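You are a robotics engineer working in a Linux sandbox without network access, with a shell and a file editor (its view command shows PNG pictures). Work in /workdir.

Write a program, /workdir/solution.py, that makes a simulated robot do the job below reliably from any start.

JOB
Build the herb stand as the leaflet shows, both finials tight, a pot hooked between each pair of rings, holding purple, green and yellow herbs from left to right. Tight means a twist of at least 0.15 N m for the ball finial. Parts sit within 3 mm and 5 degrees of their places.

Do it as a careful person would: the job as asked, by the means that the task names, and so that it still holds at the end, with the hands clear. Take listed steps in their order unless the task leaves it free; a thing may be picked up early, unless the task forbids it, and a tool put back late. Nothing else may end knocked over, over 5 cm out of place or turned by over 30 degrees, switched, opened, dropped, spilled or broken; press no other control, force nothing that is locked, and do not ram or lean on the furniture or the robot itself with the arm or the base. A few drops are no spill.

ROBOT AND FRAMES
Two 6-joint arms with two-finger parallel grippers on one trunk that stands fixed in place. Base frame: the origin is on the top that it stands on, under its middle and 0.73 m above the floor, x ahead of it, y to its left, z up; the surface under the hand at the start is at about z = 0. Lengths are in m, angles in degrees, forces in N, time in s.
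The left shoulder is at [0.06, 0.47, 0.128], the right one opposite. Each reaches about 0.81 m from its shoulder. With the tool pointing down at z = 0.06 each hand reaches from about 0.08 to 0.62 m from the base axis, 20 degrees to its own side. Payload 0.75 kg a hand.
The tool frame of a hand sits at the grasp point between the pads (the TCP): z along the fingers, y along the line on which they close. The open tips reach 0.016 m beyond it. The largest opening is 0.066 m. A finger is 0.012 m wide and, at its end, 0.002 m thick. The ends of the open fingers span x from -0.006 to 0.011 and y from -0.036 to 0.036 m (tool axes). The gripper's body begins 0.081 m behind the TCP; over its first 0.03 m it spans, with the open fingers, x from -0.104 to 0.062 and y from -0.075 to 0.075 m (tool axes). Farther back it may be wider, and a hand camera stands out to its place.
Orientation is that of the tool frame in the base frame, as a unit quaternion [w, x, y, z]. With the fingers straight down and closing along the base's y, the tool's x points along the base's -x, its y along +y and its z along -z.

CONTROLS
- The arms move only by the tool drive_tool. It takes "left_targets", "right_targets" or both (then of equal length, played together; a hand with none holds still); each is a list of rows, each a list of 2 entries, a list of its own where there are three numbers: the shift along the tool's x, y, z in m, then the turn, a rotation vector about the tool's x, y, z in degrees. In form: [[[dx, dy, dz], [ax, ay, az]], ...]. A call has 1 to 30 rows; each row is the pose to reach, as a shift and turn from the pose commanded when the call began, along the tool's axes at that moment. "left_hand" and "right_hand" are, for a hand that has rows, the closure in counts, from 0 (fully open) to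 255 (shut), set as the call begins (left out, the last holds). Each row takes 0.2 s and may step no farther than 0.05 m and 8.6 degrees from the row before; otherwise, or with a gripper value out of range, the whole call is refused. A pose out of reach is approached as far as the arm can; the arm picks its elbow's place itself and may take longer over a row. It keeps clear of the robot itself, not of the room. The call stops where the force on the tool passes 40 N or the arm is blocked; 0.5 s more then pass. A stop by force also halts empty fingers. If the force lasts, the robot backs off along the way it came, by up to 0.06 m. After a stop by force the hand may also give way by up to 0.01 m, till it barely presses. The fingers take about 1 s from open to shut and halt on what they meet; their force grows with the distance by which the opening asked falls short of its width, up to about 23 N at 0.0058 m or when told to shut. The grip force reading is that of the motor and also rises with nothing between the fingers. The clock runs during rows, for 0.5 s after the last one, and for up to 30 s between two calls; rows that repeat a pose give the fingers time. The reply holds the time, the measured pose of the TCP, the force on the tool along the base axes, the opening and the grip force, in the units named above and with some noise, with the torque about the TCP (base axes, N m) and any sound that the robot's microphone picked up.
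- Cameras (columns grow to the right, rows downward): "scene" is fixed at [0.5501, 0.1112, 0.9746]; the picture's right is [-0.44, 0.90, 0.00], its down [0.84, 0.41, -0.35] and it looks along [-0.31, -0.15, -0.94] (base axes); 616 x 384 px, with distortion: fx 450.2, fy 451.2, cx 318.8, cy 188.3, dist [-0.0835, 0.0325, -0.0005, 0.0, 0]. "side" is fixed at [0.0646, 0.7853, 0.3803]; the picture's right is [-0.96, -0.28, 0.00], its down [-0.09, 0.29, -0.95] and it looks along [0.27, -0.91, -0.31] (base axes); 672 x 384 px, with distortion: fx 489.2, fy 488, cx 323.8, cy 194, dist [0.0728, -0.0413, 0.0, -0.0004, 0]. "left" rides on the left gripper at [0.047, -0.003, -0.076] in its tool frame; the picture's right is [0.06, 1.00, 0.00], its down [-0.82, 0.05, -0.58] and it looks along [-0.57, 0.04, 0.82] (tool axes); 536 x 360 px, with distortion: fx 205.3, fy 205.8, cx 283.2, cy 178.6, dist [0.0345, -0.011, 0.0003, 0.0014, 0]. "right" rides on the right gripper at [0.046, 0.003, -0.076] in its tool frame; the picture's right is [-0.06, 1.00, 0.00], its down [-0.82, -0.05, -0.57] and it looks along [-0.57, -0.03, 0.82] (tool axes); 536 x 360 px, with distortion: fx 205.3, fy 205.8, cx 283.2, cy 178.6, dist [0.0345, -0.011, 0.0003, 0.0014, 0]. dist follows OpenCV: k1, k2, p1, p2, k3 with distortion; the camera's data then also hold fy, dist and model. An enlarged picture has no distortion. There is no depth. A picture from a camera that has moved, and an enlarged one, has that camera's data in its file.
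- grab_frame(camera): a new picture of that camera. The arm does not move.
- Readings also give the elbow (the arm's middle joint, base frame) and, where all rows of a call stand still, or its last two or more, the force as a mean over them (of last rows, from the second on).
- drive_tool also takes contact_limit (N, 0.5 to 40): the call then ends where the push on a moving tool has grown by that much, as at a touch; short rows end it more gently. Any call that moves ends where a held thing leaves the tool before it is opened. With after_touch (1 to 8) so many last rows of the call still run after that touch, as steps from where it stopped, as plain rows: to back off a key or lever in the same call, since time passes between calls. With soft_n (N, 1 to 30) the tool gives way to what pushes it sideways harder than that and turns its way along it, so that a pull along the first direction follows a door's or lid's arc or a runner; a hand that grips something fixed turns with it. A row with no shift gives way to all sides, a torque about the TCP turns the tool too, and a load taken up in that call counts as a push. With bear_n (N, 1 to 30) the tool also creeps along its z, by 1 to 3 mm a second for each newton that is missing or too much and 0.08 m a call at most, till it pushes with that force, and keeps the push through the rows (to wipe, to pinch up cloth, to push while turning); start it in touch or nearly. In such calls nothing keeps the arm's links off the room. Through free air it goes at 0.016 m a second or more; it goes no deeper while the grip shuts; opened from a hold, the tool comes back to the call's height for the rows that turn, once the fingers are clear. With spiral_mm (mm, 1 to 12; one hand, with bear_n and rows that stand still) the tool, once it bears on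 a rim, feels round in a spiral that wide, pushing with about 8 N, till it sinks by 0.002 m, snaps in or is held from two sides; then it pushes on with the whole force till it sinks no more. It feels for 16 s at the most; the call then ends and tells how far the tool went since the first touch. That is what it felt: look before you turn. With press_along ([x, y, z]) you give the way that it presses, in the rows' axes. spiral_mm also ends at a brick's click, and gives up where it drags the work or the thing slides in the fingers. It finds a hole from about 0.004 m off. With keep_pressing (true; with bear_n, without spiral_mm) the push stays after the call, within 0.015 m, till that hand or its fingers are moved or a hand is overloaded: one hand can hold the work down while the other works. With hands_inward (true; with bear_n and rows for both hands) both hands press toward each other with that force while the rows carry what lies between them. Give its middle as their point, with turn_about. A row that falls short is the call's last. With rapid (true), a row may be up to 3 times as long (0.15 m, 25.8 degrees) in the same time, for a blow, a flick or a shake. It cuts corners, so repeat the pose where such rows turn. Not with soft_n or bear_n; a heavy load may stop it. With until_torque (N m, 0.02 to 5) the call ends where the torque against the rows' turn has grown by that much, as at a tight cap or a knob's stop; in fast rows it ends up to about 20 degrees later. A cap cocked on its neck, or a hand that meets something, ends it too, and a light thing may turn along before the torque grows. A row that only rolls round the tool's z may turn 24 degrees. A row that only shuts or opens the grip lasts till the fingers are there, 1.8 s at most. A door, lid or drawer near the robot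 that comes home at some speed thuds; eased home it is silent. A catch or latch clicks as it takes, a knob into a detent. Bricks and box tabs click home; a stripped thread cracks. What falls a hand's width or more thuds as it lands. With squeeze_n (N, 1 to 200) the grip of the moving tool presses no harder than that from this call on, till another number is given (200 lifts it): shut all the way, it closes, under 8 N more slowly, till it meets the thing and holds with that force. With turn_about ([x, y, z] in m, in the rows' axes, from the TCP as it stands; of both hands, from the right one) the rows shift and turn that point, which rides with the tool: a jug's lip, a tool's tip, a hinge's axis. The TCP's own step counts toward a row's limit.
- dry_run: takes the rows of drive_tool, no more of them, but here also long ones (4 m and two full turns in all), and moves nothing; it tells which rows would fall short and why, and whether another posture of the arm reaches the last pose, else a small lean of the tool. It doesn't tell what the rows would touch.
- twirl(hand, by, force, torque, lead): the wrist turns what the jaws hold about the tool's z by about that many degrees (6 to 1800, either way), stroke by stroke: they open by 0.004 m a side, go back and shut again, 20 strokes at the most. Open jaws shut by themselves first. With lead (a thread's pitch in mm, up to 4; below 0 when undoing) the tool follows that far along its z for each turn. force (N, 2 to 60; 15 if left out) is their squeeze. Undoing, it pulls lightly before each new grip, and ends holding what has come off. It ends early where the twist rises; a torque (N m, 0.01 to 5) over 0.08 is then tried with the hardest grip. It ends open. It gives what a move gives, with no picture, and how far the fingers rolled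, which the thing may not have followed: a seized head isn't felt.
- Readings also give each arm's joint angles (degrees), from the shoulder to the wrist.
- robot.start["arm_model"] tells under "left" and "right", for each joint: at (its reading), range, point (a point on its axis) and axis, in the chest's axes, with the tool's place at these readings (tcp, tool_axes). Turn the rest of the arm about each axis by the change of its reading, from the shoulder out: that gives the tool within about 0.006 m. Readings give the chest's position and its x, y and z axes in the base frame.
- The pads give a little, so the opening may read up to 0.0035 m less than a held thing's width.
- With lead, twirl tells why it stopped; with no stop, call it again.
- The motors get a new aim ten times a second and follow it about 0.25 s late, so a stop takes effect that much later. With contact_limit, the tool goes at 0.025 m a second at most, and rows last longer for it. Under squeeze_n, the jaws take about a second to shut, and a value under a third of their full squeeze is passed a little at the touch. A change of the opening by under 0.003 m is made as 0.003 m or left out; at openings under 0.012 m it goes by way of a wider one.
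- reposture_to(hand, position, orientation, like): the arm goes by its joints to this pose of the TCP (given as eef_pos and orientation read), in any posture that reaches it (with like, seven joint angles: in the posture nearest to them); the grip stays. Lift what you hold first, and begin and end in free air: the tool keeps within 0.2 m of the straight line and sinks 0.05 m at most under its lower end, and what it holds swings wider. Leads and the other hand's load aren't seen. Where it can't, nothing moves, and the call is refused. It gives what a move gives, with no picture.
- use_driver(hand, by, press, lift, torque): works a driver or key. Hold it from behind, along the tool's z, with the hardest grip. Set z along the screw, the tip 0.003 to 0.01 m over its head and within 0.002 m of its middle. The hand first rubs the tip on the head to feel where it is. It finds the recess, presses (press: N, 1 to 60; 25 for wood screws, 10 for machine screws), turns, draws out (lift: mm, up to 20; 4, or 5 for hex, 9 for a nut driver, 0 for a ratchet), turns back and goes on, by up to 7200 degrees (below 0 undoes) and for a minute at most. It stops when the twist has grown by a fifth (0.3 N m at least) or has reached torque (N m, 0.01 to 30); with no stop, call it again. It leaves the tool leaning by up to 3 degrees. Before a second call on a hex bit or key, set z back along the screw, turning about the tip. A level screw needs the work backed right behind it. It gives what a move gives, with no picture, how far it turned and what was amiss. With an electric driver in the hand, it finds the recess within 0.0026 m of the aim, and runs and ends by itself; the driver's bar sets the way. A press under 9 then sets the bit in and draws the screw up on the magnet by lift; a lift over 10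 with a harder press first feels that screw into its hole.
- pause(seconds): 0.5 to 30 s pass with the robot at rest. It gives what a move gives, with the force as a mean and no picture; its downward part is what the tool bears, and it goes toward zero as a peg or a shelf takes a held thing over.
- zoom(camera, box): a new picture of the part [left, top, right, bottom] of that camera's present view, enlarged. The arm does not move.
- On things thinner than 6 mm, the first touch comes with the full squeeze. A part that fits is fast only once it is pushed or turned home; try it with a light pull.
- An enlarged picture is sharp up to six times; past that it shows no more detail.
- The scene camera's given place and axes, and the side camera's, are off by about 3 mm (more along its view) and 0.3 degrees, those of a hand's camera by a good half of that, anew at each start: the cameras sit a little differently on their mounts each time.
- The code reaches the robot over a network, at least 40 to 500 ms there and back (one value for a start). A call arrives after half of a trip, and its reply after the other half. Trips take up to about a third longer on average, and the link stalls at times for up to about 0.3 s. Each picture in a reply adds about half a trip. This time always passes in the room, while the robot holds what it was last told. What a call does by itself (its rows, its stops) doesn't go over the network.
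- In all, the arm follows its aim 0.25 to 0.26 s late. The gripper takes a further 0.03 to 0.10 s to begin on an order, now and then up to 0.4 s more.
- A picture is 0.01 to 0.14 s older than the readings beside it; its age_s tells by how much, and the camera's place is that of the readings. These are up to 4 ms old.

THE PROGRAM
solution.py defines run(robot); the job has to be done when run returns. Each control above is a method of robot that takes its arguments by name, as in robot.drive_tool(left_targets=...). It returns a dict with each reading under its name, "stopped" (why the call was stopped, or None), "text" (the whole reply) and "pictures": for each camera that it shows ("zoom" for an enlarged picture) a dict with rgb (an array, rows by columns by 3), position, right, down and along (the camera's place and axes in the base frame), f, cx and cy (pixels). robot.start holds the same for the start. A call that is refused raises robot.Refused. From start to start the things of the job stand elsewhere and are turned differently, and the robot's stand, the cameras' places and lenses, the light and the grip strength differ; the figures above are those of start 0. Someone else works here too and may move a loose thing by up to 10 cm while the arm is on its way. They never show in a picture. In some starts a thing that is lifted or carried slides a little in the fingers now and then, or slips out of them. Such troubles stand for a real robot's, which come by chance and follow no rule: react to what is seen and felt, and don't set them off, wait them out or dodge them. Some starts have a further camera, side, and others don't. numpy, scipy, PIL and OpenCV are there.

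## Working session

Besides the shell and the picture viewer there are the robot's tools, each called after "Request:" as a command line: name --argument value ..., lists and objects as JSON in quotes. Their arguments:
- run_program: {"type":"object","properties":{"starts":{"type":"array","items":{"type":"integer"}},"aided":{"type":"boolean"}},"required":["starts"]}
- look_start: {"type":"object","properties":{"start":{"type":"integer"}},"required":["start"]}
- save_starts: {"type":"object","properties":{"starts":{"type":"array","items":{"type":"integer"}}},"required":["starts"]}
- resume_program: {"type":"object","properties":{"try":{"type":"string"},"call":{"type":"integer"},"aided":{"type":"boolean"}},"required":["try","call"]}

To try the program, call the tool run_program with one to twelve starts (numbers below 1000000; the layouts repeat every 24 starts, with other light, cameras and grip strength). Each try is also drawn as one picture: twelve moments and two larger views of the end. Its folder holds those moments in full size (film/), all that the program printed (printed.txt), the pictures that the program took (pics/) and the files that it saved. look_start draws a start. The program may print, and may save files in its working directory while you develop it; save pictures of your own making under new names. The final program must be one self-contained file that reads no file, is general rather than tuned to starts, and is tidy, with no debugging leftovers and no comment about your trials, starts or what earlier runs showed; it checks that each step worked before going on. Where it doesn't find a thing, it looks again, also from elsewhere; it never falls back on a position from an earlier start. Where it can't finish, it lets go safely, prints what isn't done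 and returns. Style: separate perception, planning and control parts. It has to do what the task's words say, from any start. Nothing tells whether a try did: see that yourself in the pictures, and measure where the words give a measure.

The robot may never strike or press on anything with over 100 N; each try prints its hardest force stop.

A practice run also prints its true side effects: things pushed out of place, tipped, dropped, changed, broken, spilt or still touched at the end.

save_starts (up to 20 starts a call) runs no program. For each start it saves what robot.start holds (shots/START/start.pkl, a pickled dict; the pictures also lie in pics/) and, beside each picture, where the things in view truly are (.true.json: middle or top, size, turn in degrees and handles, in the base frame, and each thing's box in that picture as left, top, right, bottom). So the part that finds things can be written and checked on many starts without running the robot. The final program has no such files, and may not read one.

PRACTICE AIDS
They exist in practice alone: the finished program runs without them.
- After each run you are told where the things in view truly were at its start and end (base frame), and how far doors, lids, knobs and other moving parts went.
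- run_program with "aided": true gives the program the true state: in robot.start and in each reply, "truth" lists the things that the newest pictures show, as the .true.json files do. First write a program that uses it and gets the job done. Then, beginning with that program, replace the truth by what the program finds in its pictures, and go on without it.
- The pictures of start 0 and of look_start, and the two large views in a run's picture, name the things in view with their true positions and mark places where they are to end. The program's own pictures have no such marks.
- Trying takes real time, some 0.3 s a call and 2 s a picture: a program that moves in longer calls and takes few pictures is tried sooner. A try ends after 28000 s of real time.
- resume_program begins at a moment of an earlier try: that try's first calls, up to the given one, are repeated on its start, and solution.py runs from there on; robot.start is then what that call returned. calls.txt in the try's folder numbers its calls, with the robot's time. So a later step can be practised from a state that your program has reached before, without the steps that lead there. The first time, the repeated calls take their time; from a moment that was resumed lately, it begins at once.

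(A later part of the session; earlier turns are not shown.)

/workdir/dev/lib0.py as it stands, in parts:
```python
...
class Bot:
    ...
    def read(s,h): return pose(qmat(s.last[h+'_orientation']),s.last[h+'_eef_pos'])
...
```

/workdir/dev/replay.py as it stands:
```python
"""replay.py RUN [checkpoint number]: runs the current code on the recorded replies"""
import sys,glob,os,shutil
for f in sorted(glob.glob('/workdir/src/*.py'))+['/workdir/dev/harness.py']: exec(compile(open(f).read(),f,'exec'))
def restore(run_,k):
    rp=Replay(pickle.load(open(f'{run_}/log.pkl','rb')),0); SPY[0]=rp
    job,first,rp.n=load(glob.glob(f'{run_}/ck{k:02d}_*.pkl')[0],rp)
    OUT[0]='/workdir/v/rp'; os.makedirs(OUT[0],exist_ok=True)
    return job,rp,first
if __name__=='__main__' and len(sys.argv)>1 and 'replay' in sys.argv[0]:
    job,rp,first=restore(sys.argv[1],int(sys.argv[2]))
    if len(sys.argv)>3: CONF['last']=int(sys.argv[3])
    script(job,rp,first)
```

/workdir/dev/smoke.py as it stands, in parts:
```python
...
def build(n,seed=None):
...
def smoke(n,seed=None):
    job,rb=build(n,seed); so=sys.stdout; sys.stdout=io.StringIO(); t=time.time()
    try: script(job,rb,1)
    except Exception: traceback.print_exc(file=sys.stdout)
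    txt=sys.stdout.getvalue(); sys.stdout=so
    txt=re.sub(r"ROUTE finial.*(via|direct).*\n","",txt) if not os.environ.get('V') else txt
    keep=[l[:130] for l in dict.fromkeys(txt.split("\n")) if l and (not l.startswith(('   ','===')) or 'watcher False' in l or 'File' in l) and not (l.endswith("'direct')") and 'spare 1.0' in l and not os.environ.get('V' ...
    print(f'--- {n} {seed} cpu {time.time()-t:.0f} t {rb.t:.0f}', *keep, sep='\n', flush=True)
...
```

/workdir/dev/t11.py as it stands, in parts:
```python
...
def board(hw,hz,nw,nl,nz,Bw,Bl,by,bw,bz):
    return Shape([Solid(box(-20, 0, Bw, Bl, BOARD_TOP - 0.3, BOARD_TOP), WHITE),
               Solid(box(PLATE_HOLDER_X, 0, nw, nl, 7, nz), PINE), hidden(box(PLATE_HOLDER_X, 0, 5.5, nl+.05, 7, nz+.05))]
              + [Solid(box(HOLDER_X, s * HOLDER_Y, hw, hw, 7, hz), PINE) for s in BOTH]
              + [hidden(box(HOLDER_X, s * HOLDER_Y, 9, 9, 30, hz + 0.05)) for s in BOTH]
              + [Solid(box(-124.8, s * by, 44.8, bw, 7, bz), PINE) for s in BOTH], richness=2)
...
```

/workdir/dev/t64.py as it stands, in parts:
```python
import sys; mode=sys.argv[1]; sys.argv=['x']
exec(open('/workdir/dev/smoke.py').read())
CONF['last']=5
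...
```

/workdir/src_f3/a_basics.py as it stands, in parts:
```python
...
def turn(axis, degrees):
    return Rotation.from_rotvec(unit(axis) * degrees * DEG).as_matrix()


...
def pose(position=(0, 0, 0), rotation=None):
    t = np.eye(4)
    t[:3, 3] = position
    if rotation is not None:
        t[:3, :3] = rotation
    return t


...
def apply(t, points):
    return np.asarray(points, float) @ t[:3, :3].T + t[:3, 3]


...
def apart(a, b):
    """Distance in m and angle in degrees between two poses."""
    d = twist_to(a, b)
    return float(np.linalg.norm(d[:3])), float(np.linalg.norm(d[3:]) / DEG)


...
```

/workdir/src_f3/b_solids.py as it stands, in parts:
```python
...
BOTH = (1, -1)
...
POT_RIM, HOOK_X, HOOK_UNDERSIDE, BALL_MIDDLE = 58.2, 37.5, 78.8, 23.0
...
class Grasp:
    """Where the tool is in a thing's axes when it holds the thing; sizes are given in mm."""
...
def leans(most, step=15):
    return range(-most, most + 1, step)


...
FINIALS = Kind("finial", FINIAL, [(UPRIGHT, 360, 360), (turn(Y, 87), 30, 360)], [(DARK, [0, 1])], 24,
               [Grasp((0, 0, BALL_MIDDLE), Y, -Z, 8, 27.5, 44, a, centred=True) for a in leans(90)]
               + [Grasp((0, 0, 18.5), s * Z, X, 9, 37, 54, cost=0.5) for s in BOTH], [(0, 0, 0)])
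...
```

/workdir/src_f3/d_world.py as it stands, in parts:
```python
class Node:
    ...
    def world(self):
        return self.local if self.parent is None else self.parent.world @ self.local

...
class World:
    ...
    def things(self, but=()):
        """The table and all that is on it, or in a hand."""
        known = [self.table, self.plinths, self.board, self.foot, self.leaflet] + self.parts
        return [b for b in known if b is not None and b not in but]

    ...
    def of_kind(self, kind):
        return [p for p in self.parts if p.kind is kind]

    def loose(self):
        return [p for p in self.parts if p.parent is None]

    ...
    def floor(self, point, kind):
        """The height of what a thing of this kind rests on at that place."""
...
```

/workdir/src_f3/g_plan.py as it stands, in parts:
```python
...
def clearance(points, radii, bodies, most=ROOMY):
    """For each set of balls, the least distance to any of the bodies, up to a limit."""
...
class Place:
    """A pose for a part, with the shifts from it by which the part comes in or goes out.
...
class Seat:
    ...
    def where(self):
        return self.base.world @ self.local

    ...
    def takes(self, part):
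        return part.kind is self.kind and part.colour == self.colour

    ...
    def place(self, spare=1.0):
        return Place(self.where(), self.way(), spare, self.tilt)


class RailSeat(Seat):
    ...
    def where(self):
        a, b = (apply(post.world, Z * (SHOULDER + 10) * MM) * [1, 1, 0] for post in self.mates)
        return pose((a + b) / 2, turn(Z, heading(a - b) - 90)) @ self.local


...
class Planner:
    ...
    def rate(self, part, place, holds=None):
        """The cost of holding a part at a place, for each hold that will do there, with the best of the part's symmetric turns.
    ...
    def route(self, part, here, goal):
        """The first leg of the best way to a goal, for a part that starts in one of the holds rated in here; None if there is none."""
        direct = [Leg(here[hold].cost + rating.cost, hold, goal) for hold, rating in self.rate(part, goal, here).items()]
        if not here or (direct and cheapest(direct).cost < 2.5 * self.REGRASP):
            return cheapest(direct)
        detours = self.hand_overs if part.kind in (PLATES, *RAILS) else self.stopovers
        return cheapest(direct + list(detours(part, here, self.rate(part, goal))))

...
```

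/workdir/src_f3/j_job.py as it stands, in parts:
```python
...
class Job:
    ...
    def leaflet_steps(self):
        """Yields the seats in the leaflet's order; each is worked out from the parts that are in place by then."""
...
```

```bash
cd /workdir; cat src/i_job.py | sed -n 1,37p;  sed -n 82,135p src/i_job.py; grep -n "FINIALS *=" -B3 -A8 solution.py; grep -n "def leans" -A6 solution.py; grep -n "^class Grasp" -A25 solution.py;  grep -n "^class Place" -A14 solution.py; grep -n "brought to its place" -B45 -A25 src/j_job.py; cat dev/script.py; ls runs | tail -3; ls runs/043* 
```

```text
# ======================================================================================
# The job: finding the parts
# ======================================================================================

KIT = {ROUND_RAILS: 1, SQUARE_RAILS: 1, POTS: 3, HERBS: 3, POSTS: 2, PLATES: 1, FINIALS: 2}
HOLDERS = [(POSTS, (HOLDER_X, s * HOLDER_Y, BOARD_TOP)) for s in BOTH] + [(PLATES, (PLATE_HOLDER_X, 0, BOARD_TOP))]
COLOURS = ("purple", "green", "yellow")


class Scout:
    """Moves the arms out of the way or to good viewpoints, and has the eyes find what is missing."""

    def __init__(self, world, eyes, arms):
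        self.world, self.eyes, self.arms = world, eyes, arms
        self.not_found, self.missed = {}, []

    def park(self, hand):
        arm, goal = self.arms[hand], pose((0.34, SIDE[hand] * 0.45, 0.3), pointing_down())
        if apart(arm.pose, goal)[0] > 0.04:
            arm.travel(goal, None if arm.limb.held else WIDEST)

    def park_both(self):
        """Parks the hands; one may have to wait till the other is out of its way."""
        with contextlib.suppress(NoWay):
            self.park("left")
        self.park("right")
        self.park("left")

    def watch(self, hand, points, but=()):
        """Brings a free hand to where it has a good view of some points; tells whether it got there."""
        for tool in self.arms[hand].planner.vantages(hand, points, but)[:5]:
            with contextlib.suppress(NoWay):
                self.arms[hand].travel(tool, WIDEST)
                return True
        return False

    def search(self):
        """Looks for the parts of the kit whose places aren't known."""
        world = self.world
        for round_, camera in enumerate(self.viewpoints()):
            view = self.eyes.shoot(camera)
            if camera == "side":
                self.eyes.orient([view], view.camera)
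            self.check_holders(camera, may_lean=camera != "scene")
            for kind, count in self.missing().items():
                likely = kind in RAILS and round_ == 0
                near = apply(world.board.world, (-0.125 if likely else 0, 0, 0))
                self.eyes.spot(camera, view, kind, count, near, 0.15 if likely else 0.7)
            if not self.missing():
                break
        else:
            self.eyes.disproved.clear()
        self.not_found = self.missing()
        world.name_herbs()
        self.park_both()

    def screened(self, part):
        """Whether the scene camera has missed a part at its place before, and another camera has found it there after all."""
        missed = any(old.kind is part.kind and np.linalg.norm(old.middle - part.middle) < 0.01 for old in self.missed)
        return missed and part.spotter not in ("scene", None)

    def review(self, seat):
        """With the arms parked, checks that the foot and the loose parts are still where they were, and looks for those that aren't.

        A post or plate that stands, and a part that is at its seat, show too little from above to be judged.
        """
        self.park_both()
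        self.eyes.follow_foot("scene")
        for part in self.world.loose():
            if not (seat.near(part) or (part.kind in (POSTS, PLATES) and part.upright) or self.screened(part)):
                part.doubt_on_floor(2, 1 if part.kind in RAILS else 4, 2)
                share = self.eyes.presence("scene", part)
                if share is not None and share < 0.45:
                    self.world.parts.remove(part)
                    self.missed.append(part)
        if self.missing() and (seat.kind in self.missing() or self.missing() != self.not_found):
            self.search()

    def confirm(self, part):
        """Has the nearer hand take a close look at a part."""
        hand = "left" if part.middle[1] > 0 else "right"
        if self.watch(hand, part.corners(), [part]):
            part.doubt_on_floor(2.5, 1 if part.kind in RAILS else 4, 2)
            if part not in self.eyes.look([hand], [part], [(hand, part.corners())]):
                raise Lost(part, "is not where it seemed to be")
            self.park(hand)
334-ROUND_RAILS = Kind("round rail", ROUND_RAIL, [(UPRIGHT, 2, 180)], [({BLACK: "dark", BRASS: "brass"}, [0])], 2,
335-                   [*bar_grasps(leans(24, 12), 12), *(g for s in BOTH for g in bar_grasps((60, 85, -60, -85), 12, s * 28))], EYES,
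336-                   [turn(Y, roll) for roll in range(-80, 81, 20)])
337:FINIALS = Kind("finial", FINIAL, [(UPRIGHT, 360, 360), (turn(Y, 87), 30, 360)], [(DARK, [0, 1])], 24,
338-               [Grasp((0, 0, BALL_MIDDLE), Y, -Z, 8, 27.5, 44, a, centred=True) for a in leans(90)]
339-               + [Grasp((0, 0, 18.5), s * Z, X, 9, 37, 54, cost=0.5) for s in BOTH], [(0, 0, 0)])
340-POTS = Kind("pot", POT, [(UPRIGHT, 360, 360)] + [(lying_on(down), 30, 360) for down in ((36, 92, -14), (36, -92, -14), (96, 0, -28))],
341-            [({HOLLOW: "grey"}, [0]), (SHINY, [0]), (SHINY, [1, 2, 3])], 1,
342-            list(wall_grasps()), [(HOOK_X, s * 10, 65) for s in BOTH], [turn(Z, a) for a in range(0, 360, 20)])
343-HERBS = Kind("herb", HERB, [(UPRIGHT, 360, 360), (turn(Y, 86), 20, 360)], [({CLAY: "dark", LEAF: "leaf"}, [0, 1])], 24,
344-             [Grasp((0, 0, 74), Y, -Z, 6, 43, 64, a, 1.0 if 0 < a < 60 else 0.0) for a in leans(90)], [(0, 0, 0)])
345-RAILS = (SQUARE_RAILS, ROUND_RAILS)
290:def leans(most, step=15):
291-    return range(-most, most + 1, step)
292-
293-
294-def lying_on(down):
295-    """The turn that brings a direction in a thing's axes to point down."""
296-    return turn(np.cross(down, -Z), angle_between(down, -Z))
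--
1362:    def leans(self, camera, post):
1363-        """Whether a post is seen to lean in its holder; it is given the lean that fits best."""
1364-        view = self.shoot(camera, post.corners(0.025))
1365-        post.doubt(post.world @ pose(Z * (HOLDER_TOP - BOARD_TOP) / 2 * MM), (1, 1, 0.3), (5, 5, 0))
1366-        fit = Fit([view], self.world.bodies() + [post], [post], [post]).search().refine()
1367-        return fit.share() > self.SURE and fit.matched[post] >= 30
1368-
256:class Grasp:
257-    """Where the tool is in a thing's axes when it holds the thing; sizes are given in mm."""
258-
259-    def __init__(self, point, closing, approach, depth, width, opening, lean=0.0, cost=0.0, centred=False):
260-        """The pads meet at the point, which lies that deep beyond the TCP; the tool leans about the closing line."""
261-        axes = np.column_stack([np.cross(closing, approach), closing, approach]) @ turn(Y, lean)
262-        self.point = np.array([0 if centred else PAD_X, 0, depth * MM])
263-        self.tool = pose(np.array(point) * MM - axes @ self.point, axes)
264-        self.width, self.opening, self.cost = width * MM, opening * MM, cost
265-
266-    def catches(self, gap):
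267-        """Whether shut fingers at this gap have the thing between them."""
268-        return max(0.4 * self.width - 0.0005, self.width - 0.012) < gap < self.width + 0.006
269-
270-
271-class Kind:
272-    """A sort of part: its shape, the ways it rests, its symmetry, and how it may be held."""
273-
274-    def __init__(self, name, shape, rests, looks, spins, grasps, keys, likenesses=()):
275-        """A rest is a turn from upright, and the step and range of the headings that look different.
276-
277-        A look gives the hues by which the part is searched for, and the rests to which they apply.
278-        The likenesses are turns that leave the silhouette much the same.
279-        """
280-        self.name, self.shape, self.looks, self.grasps = name, shape, looks, grasps
281-        self.rests = [pose(-Z * (shape.points @ r[2]).min(), r) for r, _, _ in rests]
1477:class Place:
1478-    """A pose for a part, with the shifts from it by which the part comes in or goes out.
1479-
1480-    With less to spare, holds nearer to the joints' limits and to other things will do there.
1481-    The tilt limits how far the tool is from pointing down, the slope how far its closing line is from level.
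1482-    """
1483-
1484-    def __init__(self, at, way=(Z * 0.03,), spare=1.0, tilt=78, slope=27):
1485-        self.at, self.way, self.spare, self.tilt, self.slope = at, list(way), spare, tilt, slope
1486-
1487-
1488-class Seat:
1489-    """Where a part belongs: a pose in the axes of another thing.
1490-
1491-    Its gates are the heights over that pose at which the part passes an opening, each with the
373-    def leaflet_steps(self):
374-        """Yields the seats in the leaflet's order; each is worked out from the parts that are in place by then."""
375-        foot, posts, pots = self.world.foot, [], []
376-        for s in BOTH:
377-            yield (seat := Seat("post", POSTS, foot, (SOCKET_X, s * SOCKET_Y, FOOT_TOP), [(SOCKET_TOP - FOOT_TOP, 0.35)]))
378-            posts.append(seat.part)
379-        yield Seat("name plate", PLATES, foot, (SLOT_X, 0, FOOT_TOP), [(SLOT_TOP - FOOT_TOP, 0.35)])
380-        yield RailSeat("square rail", SQUARE_RAILS, foot, (0, 0, FOOT_TOP + COLLAR_TOP + 8),
381-                       [(STUD_TOP - COLLAR_TOP, 1.2), (SHOULDER - COLLAR_TOP, 0.35)], posts)
382-        yield (rail := RailSeat("round rail", ROUND_RAILS, foot, (0, 0, FOOT_TOP + SHOULDER + 8), [(STUD_TOP - SHOULDER, 0.4)], posts))
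383-        thread = STUD_TOP - SHOULDER - EYE_HEIGHT
384-        for post in posts:
385-            yield StudSeat("finial", FINIALS, post, (0, 0, -thread), [(thread, 0.4)], [post])
386-        for y in POT_PLACES:
387-            yield (seat := HookSeat("pot", POTS, rail.part, (-HOOK_X, y, 5.9 - HOOK_UNDERSIDE), [(17, 0.6)], [rail.part]))
388-            pots.append(seat.part)
389-        for pot, colour in zip(pots, COLOURS):
390-            yield Seat(f"{colour} herb", HERBS, pot, (0, 0, 2), [(POT_RIM - 2, 1.2)], [pot], colour)
391-
392-    @contextlib.contextmanager
393-    def trying(self, part, hold, place):
394-        """Tells the planner if something goes wrong with a hold at a place."""
395-        ratings = self.planner.rate(part, place, [hold]).values()
396-        try:
397-            yield self.arms[hold[0]]
398-        except Trouble as trouble:
399-            self.planner.failures[hold[0]] += [(rating.tool, 6 if isinstance(trouble, NoWay) else 1.5) for rating in ratings]
400-            raise
401-
402-    def advance(self, seat):
403-        """Brings a part to a seat, or one leg of the way."""
404-        self.scout.review(seat)
405-        for hand, arm in self.arms.items():
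406-            if (part := arm.limb.held) is not None:
407-                goal = seat.place()
408-                leg = seat.takes(part) and not part.unseen and self.planner.route(part, {(hand, part.grasp): Rating(0)}, goal)
409-                return self.follow(part, leg, seat, goal) if leg else self.handler.set_aside(arm)
410-        parts = sorted(filter(seat.takes, self.world.loose()), key=lambda part: apart(part.world, seat.where())[0])
411-        if not parts:
412-            raise Missing(f"no {seat.name} is to be found")
413-        if self.resume(parts[0], seat) or self.fetch(parts, seat, 1.0) or self.fetch(parts, seat, 0.5):
414-            return None
415-        for part in parts:
416-            self.scout.confirm(part)
417-        if not (self.fetch(parts, seat, 0.5) or self.make_room(parts[0]) or self.fetch(parts, seat, 0.0)):
418:            raise Lost(parts[0], "can't be brought to its place from where it seems to be")
419-        return None
420-
421-    def resume(self, part, seat):
422-        """Goes on with a finial that is on its stud already; tells whether there is one."""
423-        on_stud = part.kind is FINIALS and seat.near(part) and part.upright
424-        holds = self.planner.rate(part, seat.place()) if on_stud else {}
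425-        if holds:
426-            hold = min(holds, key=lambda hold: holds[hold].cost)
427-            with self.trying(part, hold, seat.place()) as arm:
428-                self.fitter.screw_on_anew(arm, part, hold[1], seat)
429-        return bool(holds)
430-
431-    def fetch(self, parts, seat, spare):
432-        """Takes up the first of some parts for which there is a way, and goes its first leg; tells whether there was one."""
433-        goal = seat.place(spare)
434-        for part in parts:
435-            way = seat.way(seat.height(part).min()) if seat.near(part) else [Z * (0.045 if part.kind is POSTS else 0.03)]
436-            start = Place(part.world, way, spare)
437-            if leg := self.planner.route(part, self.planner.rate(part, start), goal):
438-                with self.trying(part, leg.hold, start) as arm:
439-                    picked = self.handler.pick(arm, part, leg.hold[1], start)
440-                if picked:
441-                    self.follow(part, leg, seat, goal)
442-                return True
443-        return False
def compare(job, spy):
    w = job.world
    truth = spy.start.get('truth')
    if not truth: return
    T = {t['name']: t for t in truth}; f = np.array(T['herb stand foot']['centre']) * [1, 1, 0]; off = w.board.world[:3, 3] - f
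    print('anchor off', off * 1000, heading(w.board.world[:3, 0]), 'leaflet', None if w.leaflet is None else (w.leaflet.world[:2, 3] - off[:2] - T['leaflet']['centre'][:2]) * 1000)
    for p in w.parts:
        t = min(truth, key=lambda t: np.linalg.norm(p.middle - off - t['centre']))
        print('  ', p.name, '~', t['name'], np.round((p.middle - off - t['centre']) * 1000, 1), 'yaw', round(wrap(heading(p.world[:3, 0]) - t['yaw'] - 90)) if p.kind in (POTS, SQUARE_RAILS, ROUND_RAILS) else '', 'tilt', round(angle_between(p.world[:3, 2], Z)), t['tilt'], np.round(getattr(p, 'hues', [])))
def script(job, spy, first):
    last = CONF.get('last', 99)
    try:
        if first == 0:
            checkpoint(job, 0); job.scout.survey()
            with contextlib.suppress(Exception): compare(job, spy)
        for k, seat in enumerate(job.leaflet_steps(), 1):
            if k < first: seat.part = job.seats[k - 1].part; continue
            job.seats = job.seats[:k - 1]
            checkpoint(job, k)
            if k > last: return
            print(f'=== step {k} {seat.name} at call {spy.n} t {spy.t}')
            job.seats.append(seat); job.fill(seat)
        checkpoint(job, k + 1)
    except Trouble as t:
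        print('STOPPED', t)
    job.stand_back(); print('UNDONE', job.undone())
043_start212
043_start213
043_start214
runs/043_start192:
calls.txt
film
film.png
pics
printed.txt
solution.py

runs/043_start204:
calls.txt
film
film.png
pics
printed.txt
solution.py

runs/043_start205:
calls.txt
film
film.png
pics
printed.txt
solution.py

runs/043_start206:
calls.txt
film
film.png
pics
printed.txt
solution.py

runs/043_start207:
calls.txt
film
film.png
pics
printed.txt
solution.py

runs/043_start208:
calls.txt
film
film.png
pics
printed.txt
solution.py

runs/043_start209:
calls.txt
film
film.png
pics
printed.txt
solution.py

runs/043_start210:
calls.txt
film
film.png
pics
printed.txt
solution.py

runs/043_start211:
calls.txt
film
film.png
pics
printed.txt
solution.py

runs/043_start212:
calls.txt
film
film.png
pics
printed.txt
solution.py

runs/043_start213:
calls.txt
film
film.png
pics
printed.txt
solution.py

runs/043_start214:
calls.txt
film
film.png
pics
printed.txt
solution.py
```

```bash
cd /workdir; tail -12 runs/043_start206/printed.txt | cut -c1-220; tail -8 runs/043_start210/printed.txt | cut -c1-220; sed -n 443,527p src/j_job.py; grep -n "def pick" -A50 src/j_job.py; grep -n "^FINIAL\b\|^BALL_MIDDLE\|^BOARD \|^FOOT \|^HOLDER_X\|SOCKET_X" -A3 src/b_solids.py | head -60; grep -n "def standoff" -A6 solution.py
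```

```text
finial: the finial has left the left hand
finial: the finial can't be brought to its place from where it seems to be
finial: the finial can't be brought to its place from where it seems to be
finial: no finial is to be found
finial: the finial can't be brought to its place from where it seems to be
finial: the finial can't be brought to its place from where it seems to be
finial: no finial is to be found
finial: the finial can't be brought to its place from where it seems to be
finial: the finial can't be brought to its place from where it seems to be
finial: no finial is to be found
Stopped: the finial could not be fitted.
Not done: right finial, left pot, middle pot, right pot, purple herb, green herb, yellow herb.
green herb: the green herb has left the right hand
green herb: no green herb is to be found
green herb: no green herb is to be found
green herb: no green herb is to be found
green herb: no green herb is to be found
Stopped: the green herb could not be fitted.
Not done: green herb, yellow herb.
        return False

    def follow(self, part, leg, seat, goal):
        """Brings a held part to the end of a leg."""
        with self.trying(part, leg.hold, leg.place) as arm:
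            if leg.place is goal:
                self.fitter.fit(arm, seat)
            elif leg.taker:
                self.handler.hand_over(arm, self.arms[leg.taker[0]], leg.place, leg.taker[1])
            else:
                self.handler.put_down(arm, leg.place)

    def make_room(self, part):
        """Sets aside a small part that stands close to one that can't be grasped; tells whether there was one."""
        distances = {other: np.linalg.norm(other.middle - part.middle) for other in self.world.loose() if other is not part}
        for other in sorted(distances, key=distances.get):
            start = Place(other.world, spare=0.5)
            holds = self.planner.rate(other, start) if other.kind in (POTS, HERBS, FINIALS) and distances[other] < 0.12 else {}
            if holds:
                hold = min(holds, key=lambda hold: holds[hold].cost)
                with self.trying(other, hold, start) as arm:
                    if self.handler.pick(arm, other, hold[1], start):
                        self.handler.set_aside(arm)
                return True
        return False

    def forget(self, part):
        """Gives up a part that is lost, so that it will be looked for."""
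        for limb in self.world.limbs.values():
            if limb.held is part:
                limb.held = None
        self.world.parts.remove(part)
        self.eyes.disproved.append(part)
        part.ride_on(None)

    def fill(self, seat):
        self.planner.failures.clear()
        patience = self.ATTEMPTS
        while seat.part is None:
            if patience <= 0:
                raise Trouble(f"the {seat.name} could not be fitted")
            patience -= 1
            try:
                self.advance(seat)
            except SETBACKS as trouble:
                print(f"{seat.name}: {trouble}")
                if isinstance(trouble, Lost):
                    self.forget(trouble.part)
                patience -= 3 * isinstance(trouble, Missing)

    def build(self):
        self.scout.survey()
        for seat in self.leaflet_steps():
            self.seats.append(seat)
            self.fill(seat)

    def stand_back(self):
        """Sets down whatever is held, and takes the hands clear of the stand."""
        for hand, let_go in itertools.product(HANDS, (self.handler.set_aside, self.handler.set_aside, self.handler.leave)):
            try:
                if self.arms[hand].limb.held is not None:
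                    with contextlib.suppress(NoWay):
                        self.scout.park(OTHER[hand])
                    let_go(self.arms[hand])
            except Lost as loss:
                self.forget(loss.part)
            except SETBACKS as trouble:
                print(trouble)
        for _ in range(2):
            with contextlib.suppress(*SETBACKS):
                self.scout.park_both()

    def undone(self):
        return STEPS[sum(seat.part is not None for seat in self.seats):]


def run(robot):
    job = Job(robot)
    try:
        job.build()
    except (*SETBACKS, robot.Refused) as trouble:
        print(f"Stopped: {trouble}.")
    finally:
        job.stand_back()
        print(f"Not done: {', '.join(job.undone())}." if job.undone() else "The herb stand is built.")
53:    def pick(self, arm, part, grasp, start):
54-        """Takes a part up; gives False if the plan has to be made anew."""
55-        if not self.reach(arm, part, grasp, start):
56-            return False
57-        if not self.seize(arm, part, grasp):
58-            raise Lost(part, "was not caught")
59-        self.carry(arm, part, grasp)
60-        level = part.middle[2]
61-        arm.slide(shifted(arm.pose, start.way[0]), 0.01)
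62-        self.check_hold(arm)
63-        if part.middle[2] - level < start.way[0][2] - 0.022:
64-            arm.sink(max(part.middle[2] - level, 0.001))
65-            self.draw_back(arm, part, grasp)
66-            raise Trouble(f"the {part.name} slid in the {arm.name} hand and was put back")
67-        return True
68-
69-    def check_hold(self, arm, scale=1.0, also=(), close_ups=(), watchers=()):
70-        """Looks how the held part lies in the fingers."""
71-        part = arm.limb.held
72-        for _ in range(2):
73-            part.doubt_in_hand(scale)
74-            part.unseen = part not in self.eyes.look([arm.name, *watchers], [part, *also], close_ups)
75-            if not part.unseen:
76-                return
77-        raise Unseen(f"the {part.name} is not to be seen in the {arm.name} hand")
78-
79-    def open_hand(self, arm, grasp):
80-        part, arm.limb.held = arm.limb.held, None
81-        if part is not None:
82-            part.ride_on(None)
83-            part.grasp = None
84-        arm.grip(grasp.opening)
85-
86-    def draw_back(self, arm, part, grasp):
87-        """Lets go and takes the fingers clear of the part, or as far as the arm reaches."""
88-        self.open_hand(arm, grasp)
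89-        way = line(arm.pose, arm.pose @ pose(-Z * standoff(part.kind, grasp)))
90-        reachable = arm.limb.kin.slack(arm.limb.joints_for(way)) > min(-1, arm.limb.kin.slack(arm.limb.q))
91-        if reachable.any():
92-            arm.slide(way[reachable][-1])
93-
94-    def turned_to_suit(self, arm, place):
95-        """The pose at a place for the part that a hand holds."""
96-        part = arm.limb.held
97-        spin = self.planner.spin_for(part, place, (arm.name, part.grasp))
98-        if spin is None:
99-            raise NoWay(f"the {arm.name} arm can't bring the {part.name} there as it is held")
100-        return place.at @ spin
101-
102-    def put_down(self, arm, place):
103-        part, at = arm.limb.held, self.turned_to_suit(arm, place)
85:SOCKET_X, SOCKET_Y, SOCKET_TOP, SLOT_X, SLOT_TOP = 25.0, 145.0, 56.0, -40.0, 40.0
86:HOLDER_X, HOLDER_Y, HOLDER_TOP, PLATE_HOLDER_X, BEARER_TOP = 80.0, 225.0, 33.0, 115.0, 17.9
87-COLLAR_TOP, SHOULDER, STUD_TOP, EYE_HEIGHT = 69.0, 130.0, 156.0, 16.0
88-RINGS, POT_PLACES = (14, 74, 102), (88.0, 0.0, -88.0)
89-POT_RIM, HOOK_X, HOOK_UNDERSIDE, BALL_MIDDLE = 58.2, 37.5, 78.8, 23.0
--
98:BOARD = Shape([Solid(box(-20, 0, 155, 360, BOARD_TOP - 0.3, BOARD_TOP), WHITE),
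99-               Solid(box(PLATE_HOLDER_X, 0, 12.2, 34.9, 7, 19.9), PINE), hidden(box(PLATE_HOLDER_X, 0, 5.5, 34.95, 7, 19.95))]
100-              + [Solid(box(HOLDER_X, s * HOLDER_Y, 19.9, 19.9, 7, HOLDER_TOP), PINE) for s in BOTH]
101-              + [hidden(box(HOLDER_X, s * HOLDER_Y, 9, 9, 30, HOLDER_TOP + 0.05)) for s in BOTH]
--
103:FOOT = Shape([Solid(box(0, 0, 60, 175, 8.2, FOOT_TOP, 2.4), BROWN)]
104-             + [Solid(box(*wall, FOOT_TOP - 0.3, SLOT_TOP, 0.5), BLACK) for s in BOTH
105-                for wall in ((SLOT_X + s * 6.6, 0, 3, 49.9), (SLOT_X, s * 46.9, 4.1, 3))]
106:             + [Solid(box(SOCKET_X, s * SOCKET_Y, 22, 22, 27, FOOT_TOP + 0.35), BLACK) for s in BOTH]
107:             + [Solid(box(SOCKET_X, s * SOCKET_Y, 12.55, 12.55, 26, SOCKET_TOP, 0.4), BLACK) for s in BOTH], richness=3)
108-LEAFLET = Shape([Solid(strip([(-96.5, 2), (-94, 0), (58, 263), (55.5, 265)], 210), PAPER),
109-                 hidden(strip([(-85, 0), (96, 0), (48, 235)], 185))])
110-POST = Shape([Solid(box(0, 0, 7, 7, 0, SHOULDER - 0.5, 0.5), BLACK), Solid(box(0, 0, 10.9, 10.9, 65.5, COLLAR_TOP), BLACK),
--
120:FINIAL = Shape([Solid(lathe([(11.2, 0), (9.1, 13)]), BLACK),
121-                Solid(lathe([(9.1, 13), (13.5, 18.1), (14, 27.7), (11.4, 33.3), (6.4, 36.4), (0.5, 37)]), BLACK)])
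122-POT = Shape([Solid(lathe([(20.5, 0), (27.8, POT_RIM - 1.5)]), STEEL),
123-             Solid(lathe([(28.4, POT_RIM - 1.5), (28.4, POT_RIM)], sides=32), RIM),
1471:def standoff(kind, grasp):
1472-    """How far the tool has to draw back from a grasp for its fingers to be well clear of the thing."""
1473-    points = apply(inverse(grasp.tool), kind.skin)
1474-    return FINGER_TIP + 0.02 - points[np.abs(points[:, 0]) < 0.035, 2].min()
1475-
1476-
1477-class Place:
```

```bash
cd /workdir; cat > dev/t206.py <<'E'
import sys; sys.argv=['x']
exec(open('/workdir/dev/smoke.py').read())
def setup(n=254, at=(0.389,0.161), yaw=141):
    job,rb=build(n); w=job.world
    seats=[]
    for k,seat in enumerate(job.leaflet_steps()):
        if k==6: break
        p=min((p for p in w.loose() if seat.takes(p) and all(p is not s.part for s in seats)), key=lambda p: apart(p.world,seat.where())[0])
        p.parent=None; p.local=seat.where(); seat.part=p; seats.append(seat)
    fin=[p for p in w.of_kind(FINIALS) if all(p is not s.part for s in seats)][0]
    return job,w,seat,fin
job,w,seat,fin=setup()
print(w.board.world[:3,3], seat.where()[:3,3])
for yaw in (141-180,141-90,141,141+90):
    R=turn(Z,yaw)@FINIALS.rests[1][:3,:3]
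    fin.local=pose(np.array([.389,.161,.021])-R@FINIALS.shape.middle,R)
    sk=apply(fin.local,FINIALS.skin)
    print('yaw',yaw,'clear',clearance(sk[None]+Z*.002,0.,w.things([fin,w.table])), sk[:,2].min())
    for spare in (1,.5,0):
        start=Place(fin.world,[Z*.03],spare)
        here=job.planner.rate(fin,start); there=job.planner.rate(fin,seat.place(spare))
        leg=job.planner.route(fin,here,seat.place(spare))
        print(' spare',spare,[(h,FINIALS.grasps.index(g),round(r.cost,1)) for (h,g),r in here.items()],'there',[(h,FINIALS.grasps.index(g)) for (h,g) in there], leg and leg.cost)
E
time python3 dev/t206.py
```

```text
[ 0.36 -0.03  0.  ] [ 0.39 -0.18  0.17]
yaw -39 clear [0.] 0.00749756689831608
ROUTE finial at [389. 161.  21.] tilt 87 spare 1: None
 spare 1 [] there [('right', 6)] None
ROUTE finial at [389. 161.  21.] tilt 87 spare 0.5: None
 spare 0.5 [] there [('right', 6)] None
ROUTE finial at [389. 161.  21.] tilt 87 spare 0: None
 spare 0 [] there [('right', 6)] None
yaw 51 clear [-0.] 0.00749756689831608
ROUTE finial at [389. 161.  21.] tilt 87 spare 1: None
 spare 1 [] there [('right', 6)] None
ROUTE finial at [389. 161.  21.] tilt 87 spare 0.5: ('left', 11, 8.4, 'via [253. -46.  21.] tilt 87')
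 spare 0.5 [('left', 1, np.float64(1.3)), ('left', 11, np.float64(1.4))] there [('right', 6)] 8.43546116502055
ROUTE finial at [389. 161.  21.] tilt 87 spare 0: ('left', 11, 8.4, 'via [253. -46.  21.] tilt 87')
 spare 0 [('left', 1, np.float64(1.3)), ('left', 11, np.float64(1.4))] there [('right', 6)] 8.43546116502055
yaw 141 clear [-0.] 0.00749756689831608
ROUTE finial at [389. 161.  21.] tilt 87 spare 1: None
 spare 1 [] there [('right', 6)] None
ROUTE finial at [389. 161.  21.] tilt 87 spare 0.5: None
 spare 0.5 [] there [('right', 6)] None
ROUTE finial at [389. 161.  21.] tilt 87 spare 0: ('left', 10, 9.4, 'via [253. -46.  21.] tilt 87')
 spare 0 [('left', 10, np.float64(2.0))] there [('right', 6)] 9.409230152045613
yaw 231 clear [0.] 0.00749756689831608
ROUTE finial at [389. 161.  21.] tilt 87 spare 1: None
 spare 1 [] there [('right', 6)] None
ROUTE finial at [389. 161.  21.] tilt 87 spare 0.5: None
 spare 0.5 [] there [('right', 6)] None
ROUTE finial at [389. 161.  21.] tilt 87 spare 0: None
 spare 0 [] there [('right', 6)] None
real	0m40.206s
user	0m39.881s
sys	0m0.126s
```

```bash
cd /workdir; cat > dev/t206b.py <<'E'
import sys; sys.argv=['x']
exec(open('/workdir/dev/t206.py').read().split("job,w,seat,fin=setup()")[0])
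job,w,seat,fin=setup()
base=list(FINIALS.grasps)
narrow=[Grasp((0,0,BALL_MIDDLE),Y,-Z,4,27.5,36,a,1.5,centred=True) for a in leans(90)]
def skew(b,op=42): return [Grasp((0,0,BALL_MIDDLE),turn(X,s*b)@Y,turn(X,s*b)@-Z,4,28,op,a,2,centred=True) for a in (-75,-60,-45,-30,30,45,60,75) for s in BOTH]
sets={'base':base,'narrow':narrow,'skew20':skew(20)}
B=w.board.world[:3,3]
def test(at,yaw):
    R=turn(Z,yaw)@FINIALS.rests[1][:3,:3]
    fin.local=pose(np.array([*at,.021])-R@FINIALS.shape.middle,R)
    sk=apply(fin.local,FINIALS.skin); fin.local[2,3]+=w.floor(fin.middle,FINIALS)-sk[:,2].min(); sk=apply(fin.local,FINIALS.skin)
    if clearance(sk[None]+Z*.002,0.,w.things([fin,w.table]))[0]<0.0005: return None
    out=[]
    for name,gs in sets.items():
        out.append([len(job.planner.rate(fin,Place(fin.world,[Z*.03],sp),[('left',g) for g in gs])) for sp in (.5,0)])
    return out
for yaw in (51,231,141,321): print(yaw,test((.389,.164),yaw),flush=True)
rng=np.random.default_rng(0); t=time.time()
while time.time()-t<25:
    at=B[:2]+[rng.uniform(-.1,.1),rng.uniform(.1,.24)]; yaw=rng.uniform(0,360)
    r=test(at,yaw)
    if r: print(np.round(at-B[:2],3),round(yaw),r,flush=True)
E
time python3 dev/t206b.py
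```

```text
51 [[2, 2], [2, 2], [0, 0]]
231 [[0, 0], [0, 0], [0, 0]]
141 [[0, 1], [0, 0], [0, 0]]
321 [[0, 0], [0, 0], [0, 0]]
[0.02 0.2 ] 196 [[1, 1], [0, 0], [0, 0]]
[-0.04  0.16] 10 [[2, 2], [0, 0], [0, 0]]
[-0.07  0.19] 233 [[0, 0], [0, 0], [0, 0]]
[0.04 0.17] 112 [[4, 4], [2, 2], [4, 4]]
[-0.    0.23] 336 [[2, 2], [2, 2], [0, 0]]
[-0.03  0.18] 116 [[1, 4], [0, 2], [3, 4]]
[-0.03  0.12] 162 [[5, 6], [3, 6], [5, 10]]
[0.06 0.13] 19 [[0, 1], [0, 0], [0, 2]]
[-0.02  0.13] 33 [[0, 0], [0, 0], [0, 0]]
[-0.08  0.19] 334 [[1, 1], [0, 1], [1, 1]]
[-0.01  0.23] 180 [[3, 4], [1, 2], [3, 4]]
[0.09 0.16] 273 [[2, 2], [2, 2], [0, 0]]
[-0.    0.17] 283 [[0, 0], [0, 0], [0, 0]]
[-0.02  0.2 ] 256 [[0, 0], [0, 0], [0, 0]]
[0.09 0.12] 262 [[0, 0], [0, 0], [0, 0]]
[0.06 0.17] 84 [[2, 3], [2, 3], [10, 10]]
[0.05 0.17] 334 [[1, 2], [1, 2], [2, 6]]
[-0.03  0.16] 348 [[0, 0], [0, 0], [0, 0]]
[-0.04  0.18] 199 [[3, 4], [0, 1], [3, 6]]
[0.06 0.18] 104 [[2, 2], [2, 3], [7, 8]]
[-0.02  0.21] 226 [[0, 0], [0, 0], [0, 0]]
[0.09 0.15] 199 [[0, 0], [0, 0], [0, 0]]
[0.02 0.22] 52 [[4, 6], [2, 4], [3, 4]]
[-0.02  0.23] 16 [[2, 4], [2, 2], [0, 0]]
[0.07 0.16] 299 [[2, 2], [0, 0], [0, 0]]
[-0.1   0.15] 28 [[3, 3], [2, 3], [1, 1]]
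[0.09 0.12] 311 [[2, 2], [0, 0], [0, 0]]
[-0.09  0.15] 155 [[3, 5], [4, 5], [9, 11]]
[-0.    0.24] 279 [[3, 3], [1, 1], [0, 0]]
[-0.04  0.14] 311 [[2, 2], [0, 0], [0, 0]]
[0.1  0.14] 66 [[2, 4], [2, 2], [8, 8]]
[0.03 0.2 ] 60 [[2, 2], [0, 2], [4, 4]]
[-0.02  0.23] 202 [[2, 3], [2, 2], [2, 2]]
[0.01 0.11] 353 [[0, 0], [0, 0], [0, 0]]
[0.01 0.1 ] 278 [[0, 1], [0, 0], [0, 0]]
[0.1  0.18] 115 [[4, 6], [4, 5], [5, 5]]
[-0.09  0.17] 268 [[4, 7], [7, 8], [8, 11]]
[-0.07  0.15] 23 [[3, 3], [1, 1], [0, 0]]
[0.04 0.11] 142 [[0, 0], [0, 0], [0, 0]]
[-0.09  0.11] 313 [[4, 5], [2, 4], [2, 3]]
[-0.01  0.17] 284 [[0, 0], [0, 0], [0, 0]]
[-0.08  0.18] 71 [[0, 0], [0, 0], [0, 0]]
[0.06 0.17] 356 [[3, 3], [3, 3], [4, 7]]
[-0.    0.21] 217 [[0, 0], [0, 0], [0, 0]]
real	0m28.617s
user	0m28.361s
sys	0m0.104s
```

```bash
cd /workdir; sed -n 1,52p src/j_job.py; sed -n 102,150p src/j_job.py; grep -n "def spot" -A40 src/f_eyes.py; grep -n "TABLE *=" -A4 src/*.py; grep -n "bounds" src/d_world.py
```

```text
# ======================================================================================
# The job: taking parts up and setting them down
# ======================================================================================

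class Handler:
    def __init__(self, world, eyes, planner):
        self.world, self.eyes, self.planner = world, eyes, planner

    def reach(self, arm, part, grasp, start):
        """Brings the open hand round a part. Gives False if the part is not quite as it was thought, so that a new plan is needed."""
        kind, hold = part.kind, (arm.name, grasp)
        part.local = part.local @ self.planner.spin_for(part, start, hold)
        planned, back = part.world, pose(-Z * standoff(kind, grasp))
        arm.travel(planned @ grasp.tool @ back, grasp.opening)
        part.doubt_on_floor(2.5, 1 if kind in RAILS else 4, 2)
        if part not in self.eyes.look([arm.name], [part], [(arm.name, part.corners())]):
            raise Lost(part, "is not where it was")
        if kind.likenesses and self.eyes.agreement < 0.85:
            self.eyes.reconsider(arm.name, part)
        if kind is HERBS and not self.eyes.confirm_colour(arm.name, part):
            return False
        moved, turned = apart(planned, part.world)
        if moved > 0.008 or turned > 10 or not self.planner.rate(part, Place(part.world, start.way, start.spare - 0.5), [hold]):
            return False
        arm.slide(part.world @ grasp.tool @ back)
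        try:
            arm.slide(part.world @ grasp.tool @ pose(-Z * 0.005))
            part.doubt_on_floor(1, 0.3 if kind in RAILS else 2, 1.5)
            self.eyes.look([arm.name], [part])
            arm.settle(part.world @ grasp.tool, [grasp.point], 0.8 * MM, 1.5 * MM)
        except NoWay:
            if max(arm.miss(part.world @ grasp.tool, [grasp.point])) > 0.005:
                raise
        return True

    def seize(self, arm, part, grasp):
        """Shuts the hand on a part; if it isn't between the fingers, opens and draws back. Tells whether it was."""
        arm.grip(0.0, squeeze_n=FULL_SQUEEZE)
        if grasp.catches(arm.limb.gap):
            return True
        self.draw_back(arm, part, grasp)
        return False

    def carry(self, arm, part, grasp):
        """Lets a part ride on the hand that has shut on it; the pads have squared it and put it in their middle."""
        part.ride_on(arm.limb.hand)
        part.grasp, part.spotter, arm.limb.held = grasp, None, part
        off = twist_to(pose(grasp.point), part.local @ grasp.tool @ pose(grasp.point)) * [1, 0, 1, 0, 1, 0]
        part.local = nudge(pose(grasp.point), off) @ pose(-grasp.point) @ inverse(grasp.tool)

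    def put_down(self, arm, place):
        part, at = arm.limb.held, self.turned_to_suit(arm, place)
        arm.travel(shifted(at, Z * 0.014) @ inverse(part.local))
        with contextlib.suppress(Unseen):
            self.check_hold(arm)
        arm.settle(shifted(at, Z * 0.005) @ inverse(part.local), [part.grasp.point], 2 * MM, 2 * MM)
        arm.sink(max(part.world[2, 3] - at[2, 3], 0) + 0.001)
        self.draw_back(arm, part, part.grasp)
        part.put(at)
        part.doubt_on_floor(2, 4, 2)
        if part not in self.eyes.look([arm.name], [part]):
            raise Lost(part, "did not stay where it was put")

    def hand_over(self, giver, taker, place, grasp):
        """Passes a part from one hand to the other in the air."""
        part = giver.limb.held
        giver.travel(self.turned_to_suit(giver, place) @ inverse(part.local))
        self.check_hold(giver)
        spin = self.planner.spin_for(part, Place(part.world, spare=0, slope=90), (taker.name, grasp))
        if spin is None:
            raise NoWay(f"the {taker.name} arm can't take the {part.name} over")
        part.local = part.local @ spin
        taker.travel(part.world @ grasp.tool @ pose(-Z * 0.11), grasp.opening)
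        for back in (standoff(part.kind, grasp), 0.005):
            taker.slide(part.world @ grasp.tool @ pose(-Z * back))
            self.check_hold(giver, watchers=[taker.name])
        taker.settle(part.world @ grasp.tool, [grasp.point], 0.8 * MM, 1.5 * MM)
        if not self.seize(taker, part, grasp):
            taker.slide(taker.pose @ pose(-Z * 0.07))
            raise Trouble(f"the {taker.name} hand did not catch the {part.name}")
        back = standoff(part.kind, part.grasp)
        self.open_hand(giver, part.grasp)
        self.carry(taker, part, grasp)
        giver.slide(giver.pose @ pose(-Z * back))
        self.check_hold(taker)

    def set_aside(self, arm):
        """Puts a held part down wherever it can be done."""
        for place in self.planner.resting_places(arm.limb.held):
            with contextlib.suppress(NoWay):
                self.put_down(arm, place)
            if arm.limb.held is None:
                return
        raise NoWay(f"there is no place to set the {arm.limb.held.name} down")

    def leave(self, arm):
        """Lowers a held part on to whatever is below it, and lets go."""
        part = arm.limb.held
        arm.slide(self.planner.lowest(arm.name), 0.008, False)
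391:    def spot(self, camera, view, kind, count, near, radius):
392-        """Finds up to so many more parts of a kind in a view, each checked in an enlarged picture."""
393-        world, tries = self.world, count + 4 + len(kind.looks)
394-
395-        guesses = guess(view, kind, hue_maps(view, world.bodies()), world, near, radius)
396-        while guesses and count and tries:
397-            middle, tries = apply(guesses[0], kind.shape.middle), tries - 1
398-            here = [np.linalg.norm((apply(g, kind.shape.middle) - middle)[:2]) < 0.025 for g in guesses]
399-            rivals, guesses = list(itertools.compress(guesses, here))[:2], [g for g, h in zip(guesses, here) if not h]
400-            points = apply(rivals[0], kind.shape.points)
401-            close = self.shoot(camera, np.concatenate([points, middle + np.kron([[1], [-1]], np.eye(3)) * 0.05]))
402-            maps = hue_maps(close, world.bodies())
403-            rivals += guess(close, kind, maps, world, middle, 0.02 if kind in RAILS else 0.035, 3)
404-            part, share = recognise(close, kind, rivals, world)
405-            if kind is POTS and share < self.SURE:
406-                part, share = best_fit(close, kind, tumbles(close, maps, world, middle), world.bodies())
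407-            if share < self.SURE - 0.1 * (kind in RAILS) or self.doubted(camera, part):
408-                continue
409-            if not has_hues(close, maps, part) and not (kind in RAILS and share > 0.9):
410-                continue
411-            if clearance(apply(part.world, kind.skin)[None], 0.0, world.things([world.table]))[0] < -0.0045:
412-                continue
413-            if kind in RAILS and has_rings(close, maps, part) != (kind is ROUND_RAILS):
414-                continue
415-            if kind is PLATES:
416-                part.put(lettered_side_up(close, part))
417-            part.spotter, part.hues = camera, foliage_hues(close, part, world.bodies()) if kind is HERBS else []
418-            if cup_brown(part.hues):
419-                continue
420-            world.parts.append(part)
421-            count -= 1
422-            guesses = [g for g in guesses if clearance(apply(g, kind.shape.middle)[None], 0.0, [part]) > 0.012]
src/b_solids.py:91:TABLE = Shape([Solid(box(20, 0, 360, 580, -30, 0), PINE, shown=False)])
src/b_solids.py-92-BOUNDS = Shape([hidden(box(0, -655, 700, 50, -30, 900)), hidden(box(435, 0, 50, 700, -30, 900)), hidden(box(0, 0, 900, 900, -30, 0))])
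src/b_solids.py-93-PLINTHS = Shape([hidden(lathe([(56, 0), (56, 60), (40, 130)], sides=10)),
src/b_solids.py-94-                 hidden(np.concatenate([lathe([(28, 120)], sides=8), lathe([(70, 700)], at=(-240, 0, 0), sides=8)]))]
src/b_solids.py-95-                + [hidden(lathe(profile, at=(60, s * 470, 0), sides=10)) for s in BOTH
215:        self.bounds = Node(np.eye(4), parent=self.table, shape=BOUNDS)
275:        lift, pitch = linprog([1, 0], -levers, points[:, 2] - ground, bounds=[(None, None), (-0.4, 0.4)]).x
```

```bash
cd /workdir; python3 - <<'E'
s=open('dev/t206b.py').read()
s=s.replace("sets={'base':base,'narrow':narrow,'skew20':skew(20)}","sets={'base':base,'over':[Grasp((0,0,BALL_MIDDLE),Y,-Z,8,27.5,44,a,1,centred=True) for a in (105,120,135,150,-105,-120,-135,-150)]}").replace("<25","<12")
s+='''
FINIALS.grasps=base+sets['over']
for yaw in (231,321):
    test((.389,.162),yaw); t=time.time()
    for sp in (.5,0):
        here=job.planner.rate(fin,Place(fin.world,[Z*.03],sp)); leg=job.planner.route(fin,here,seat.place(sp)); print(yaw,sp,leg and leg.cost,time.time()-t)
        if leg: break
'''
open('dev/t206c.py','w').write(s)
E
time python3 dev/t206c.py
```

```text
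51 [[2, 2], [0, 0]]
231 [[0, 0], [1, 2]]
141 [[0, 1], [0, 0]]
321 [[0, 0], [0, 1]]
[0.02 0.2 ] 196 [[1, 1], [0, 0]]
[-0.04  0.16] 10 [[2, 2], [4, 4]]
[-0.07  0.19] 233 [[0, 0], [0, 0]]
[0.04 0.17] 112 [[4, 4], [0, 0]]
[-0.    0.23] 336 [[2, 2], [1, 1]]
[-0.03  0.18] 116 [[1, 4], [0, 0]]
[-0.03  0.12] 162 [[5, 6], [0, 0]]
[0.06 0.13] 19 [[0, 1], [0, 0]]
[-0.02  0.13] 33 [[0, 0], [4, 4]]
[-0.08  0.19] 334 [[1, 1], [0, 0]]
[-0.01  0.23] 180 [[3, 4], [0, 2]]
[0.09 0.16] 273 [[2, 2], [3, 3]]
[-0.    0.17] 283 [[0, 0], [0, 1]]
[-0.02  0.2 ] 256 [[0, 0], [0, 0]]
[0.09 0.12] 262 [[0, 0], [3, 4]]
[0.06 0.17] 84 [[2, 3], [0, 0]]
[0.05 0.17] 334 [[1, 2], [0, 0]]
[-0.03  0.16] 348 [[0, 0], [2, 3]]
[-0.04  0.18] 199 [[3, 4], [0, 0]]
[0.06 0.18] 104 [[2, 2], [0, 0]]
[-0.02  0.21] 226 [[0, 0], [0, 0]]
[0.09 0.15] 199 [[0, 0], [2, 2]]
[0.02 0.22] 52 [[4, 6], [0, 0]]
[-0.02  0.23] 16 [[2, 4], [0, 2]]
[0.07 0.16] 299 [[2, 2], [0, 0]]
[-0.1   0.15] 28 [[3, 3], [6, 6]]
[0.09 0.12] 311 [[2, 2], [0, 0]]
[-0.09  0.15] 155 [[3, 5], [1, 1]]
[-0.    0.24] 279 [[3, 3], [1, 2]]
[-0.04  0.14] 311 [[2, 2], [1, 3]]
[0.1  0.14] 66 [[2, 4], [0, 0]]
[0.03 0.2 ] 60 [[2, 2], [0, 0]]
[-0.02  0.23] 202 [[2, 3], [3, 3]]
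[0.01 0.11] 353 [[0, 0], [0, 0]]
[0.01 0.1 ] 278 [[0, 1], [0, 0]]
[0.1  0.18] 115 [[4, 6], [0, 0]]
[-0.09  0.17] 268 [[4, 7], [0, 0]]
[-0.07  0.15] 23 [[3, 3], [7, 7]]
[0.04 0.11] 142 [[0, 0], [0, 0]]
[-0.09  0.11] 313 [[4, 5], [2, 4]]
ROUTE finial at [389. 162.  22.] tilt 87 spare 0.5: None
231 0.5 None 0.14687442779541016
ROUTE finial at [389. 162.  22.] tilt 87 spare 0: ('left', 19, 11.2, 'via [ 87. 180.  13.] tilt 87')
231 0 11.186857518046263 16.16671895980835
ROUTE finial at [389. 162.  22.] tilt 87 spare 0.5: None
321 0.5 None 0.09887981414794922
ROUTE finial at [389. 162.  22.] tilt 87 spare 0: None
321 0 None 0.20137286186218262
real	0m31.066s
user	0m30.872s
sys	0m0.099s
```

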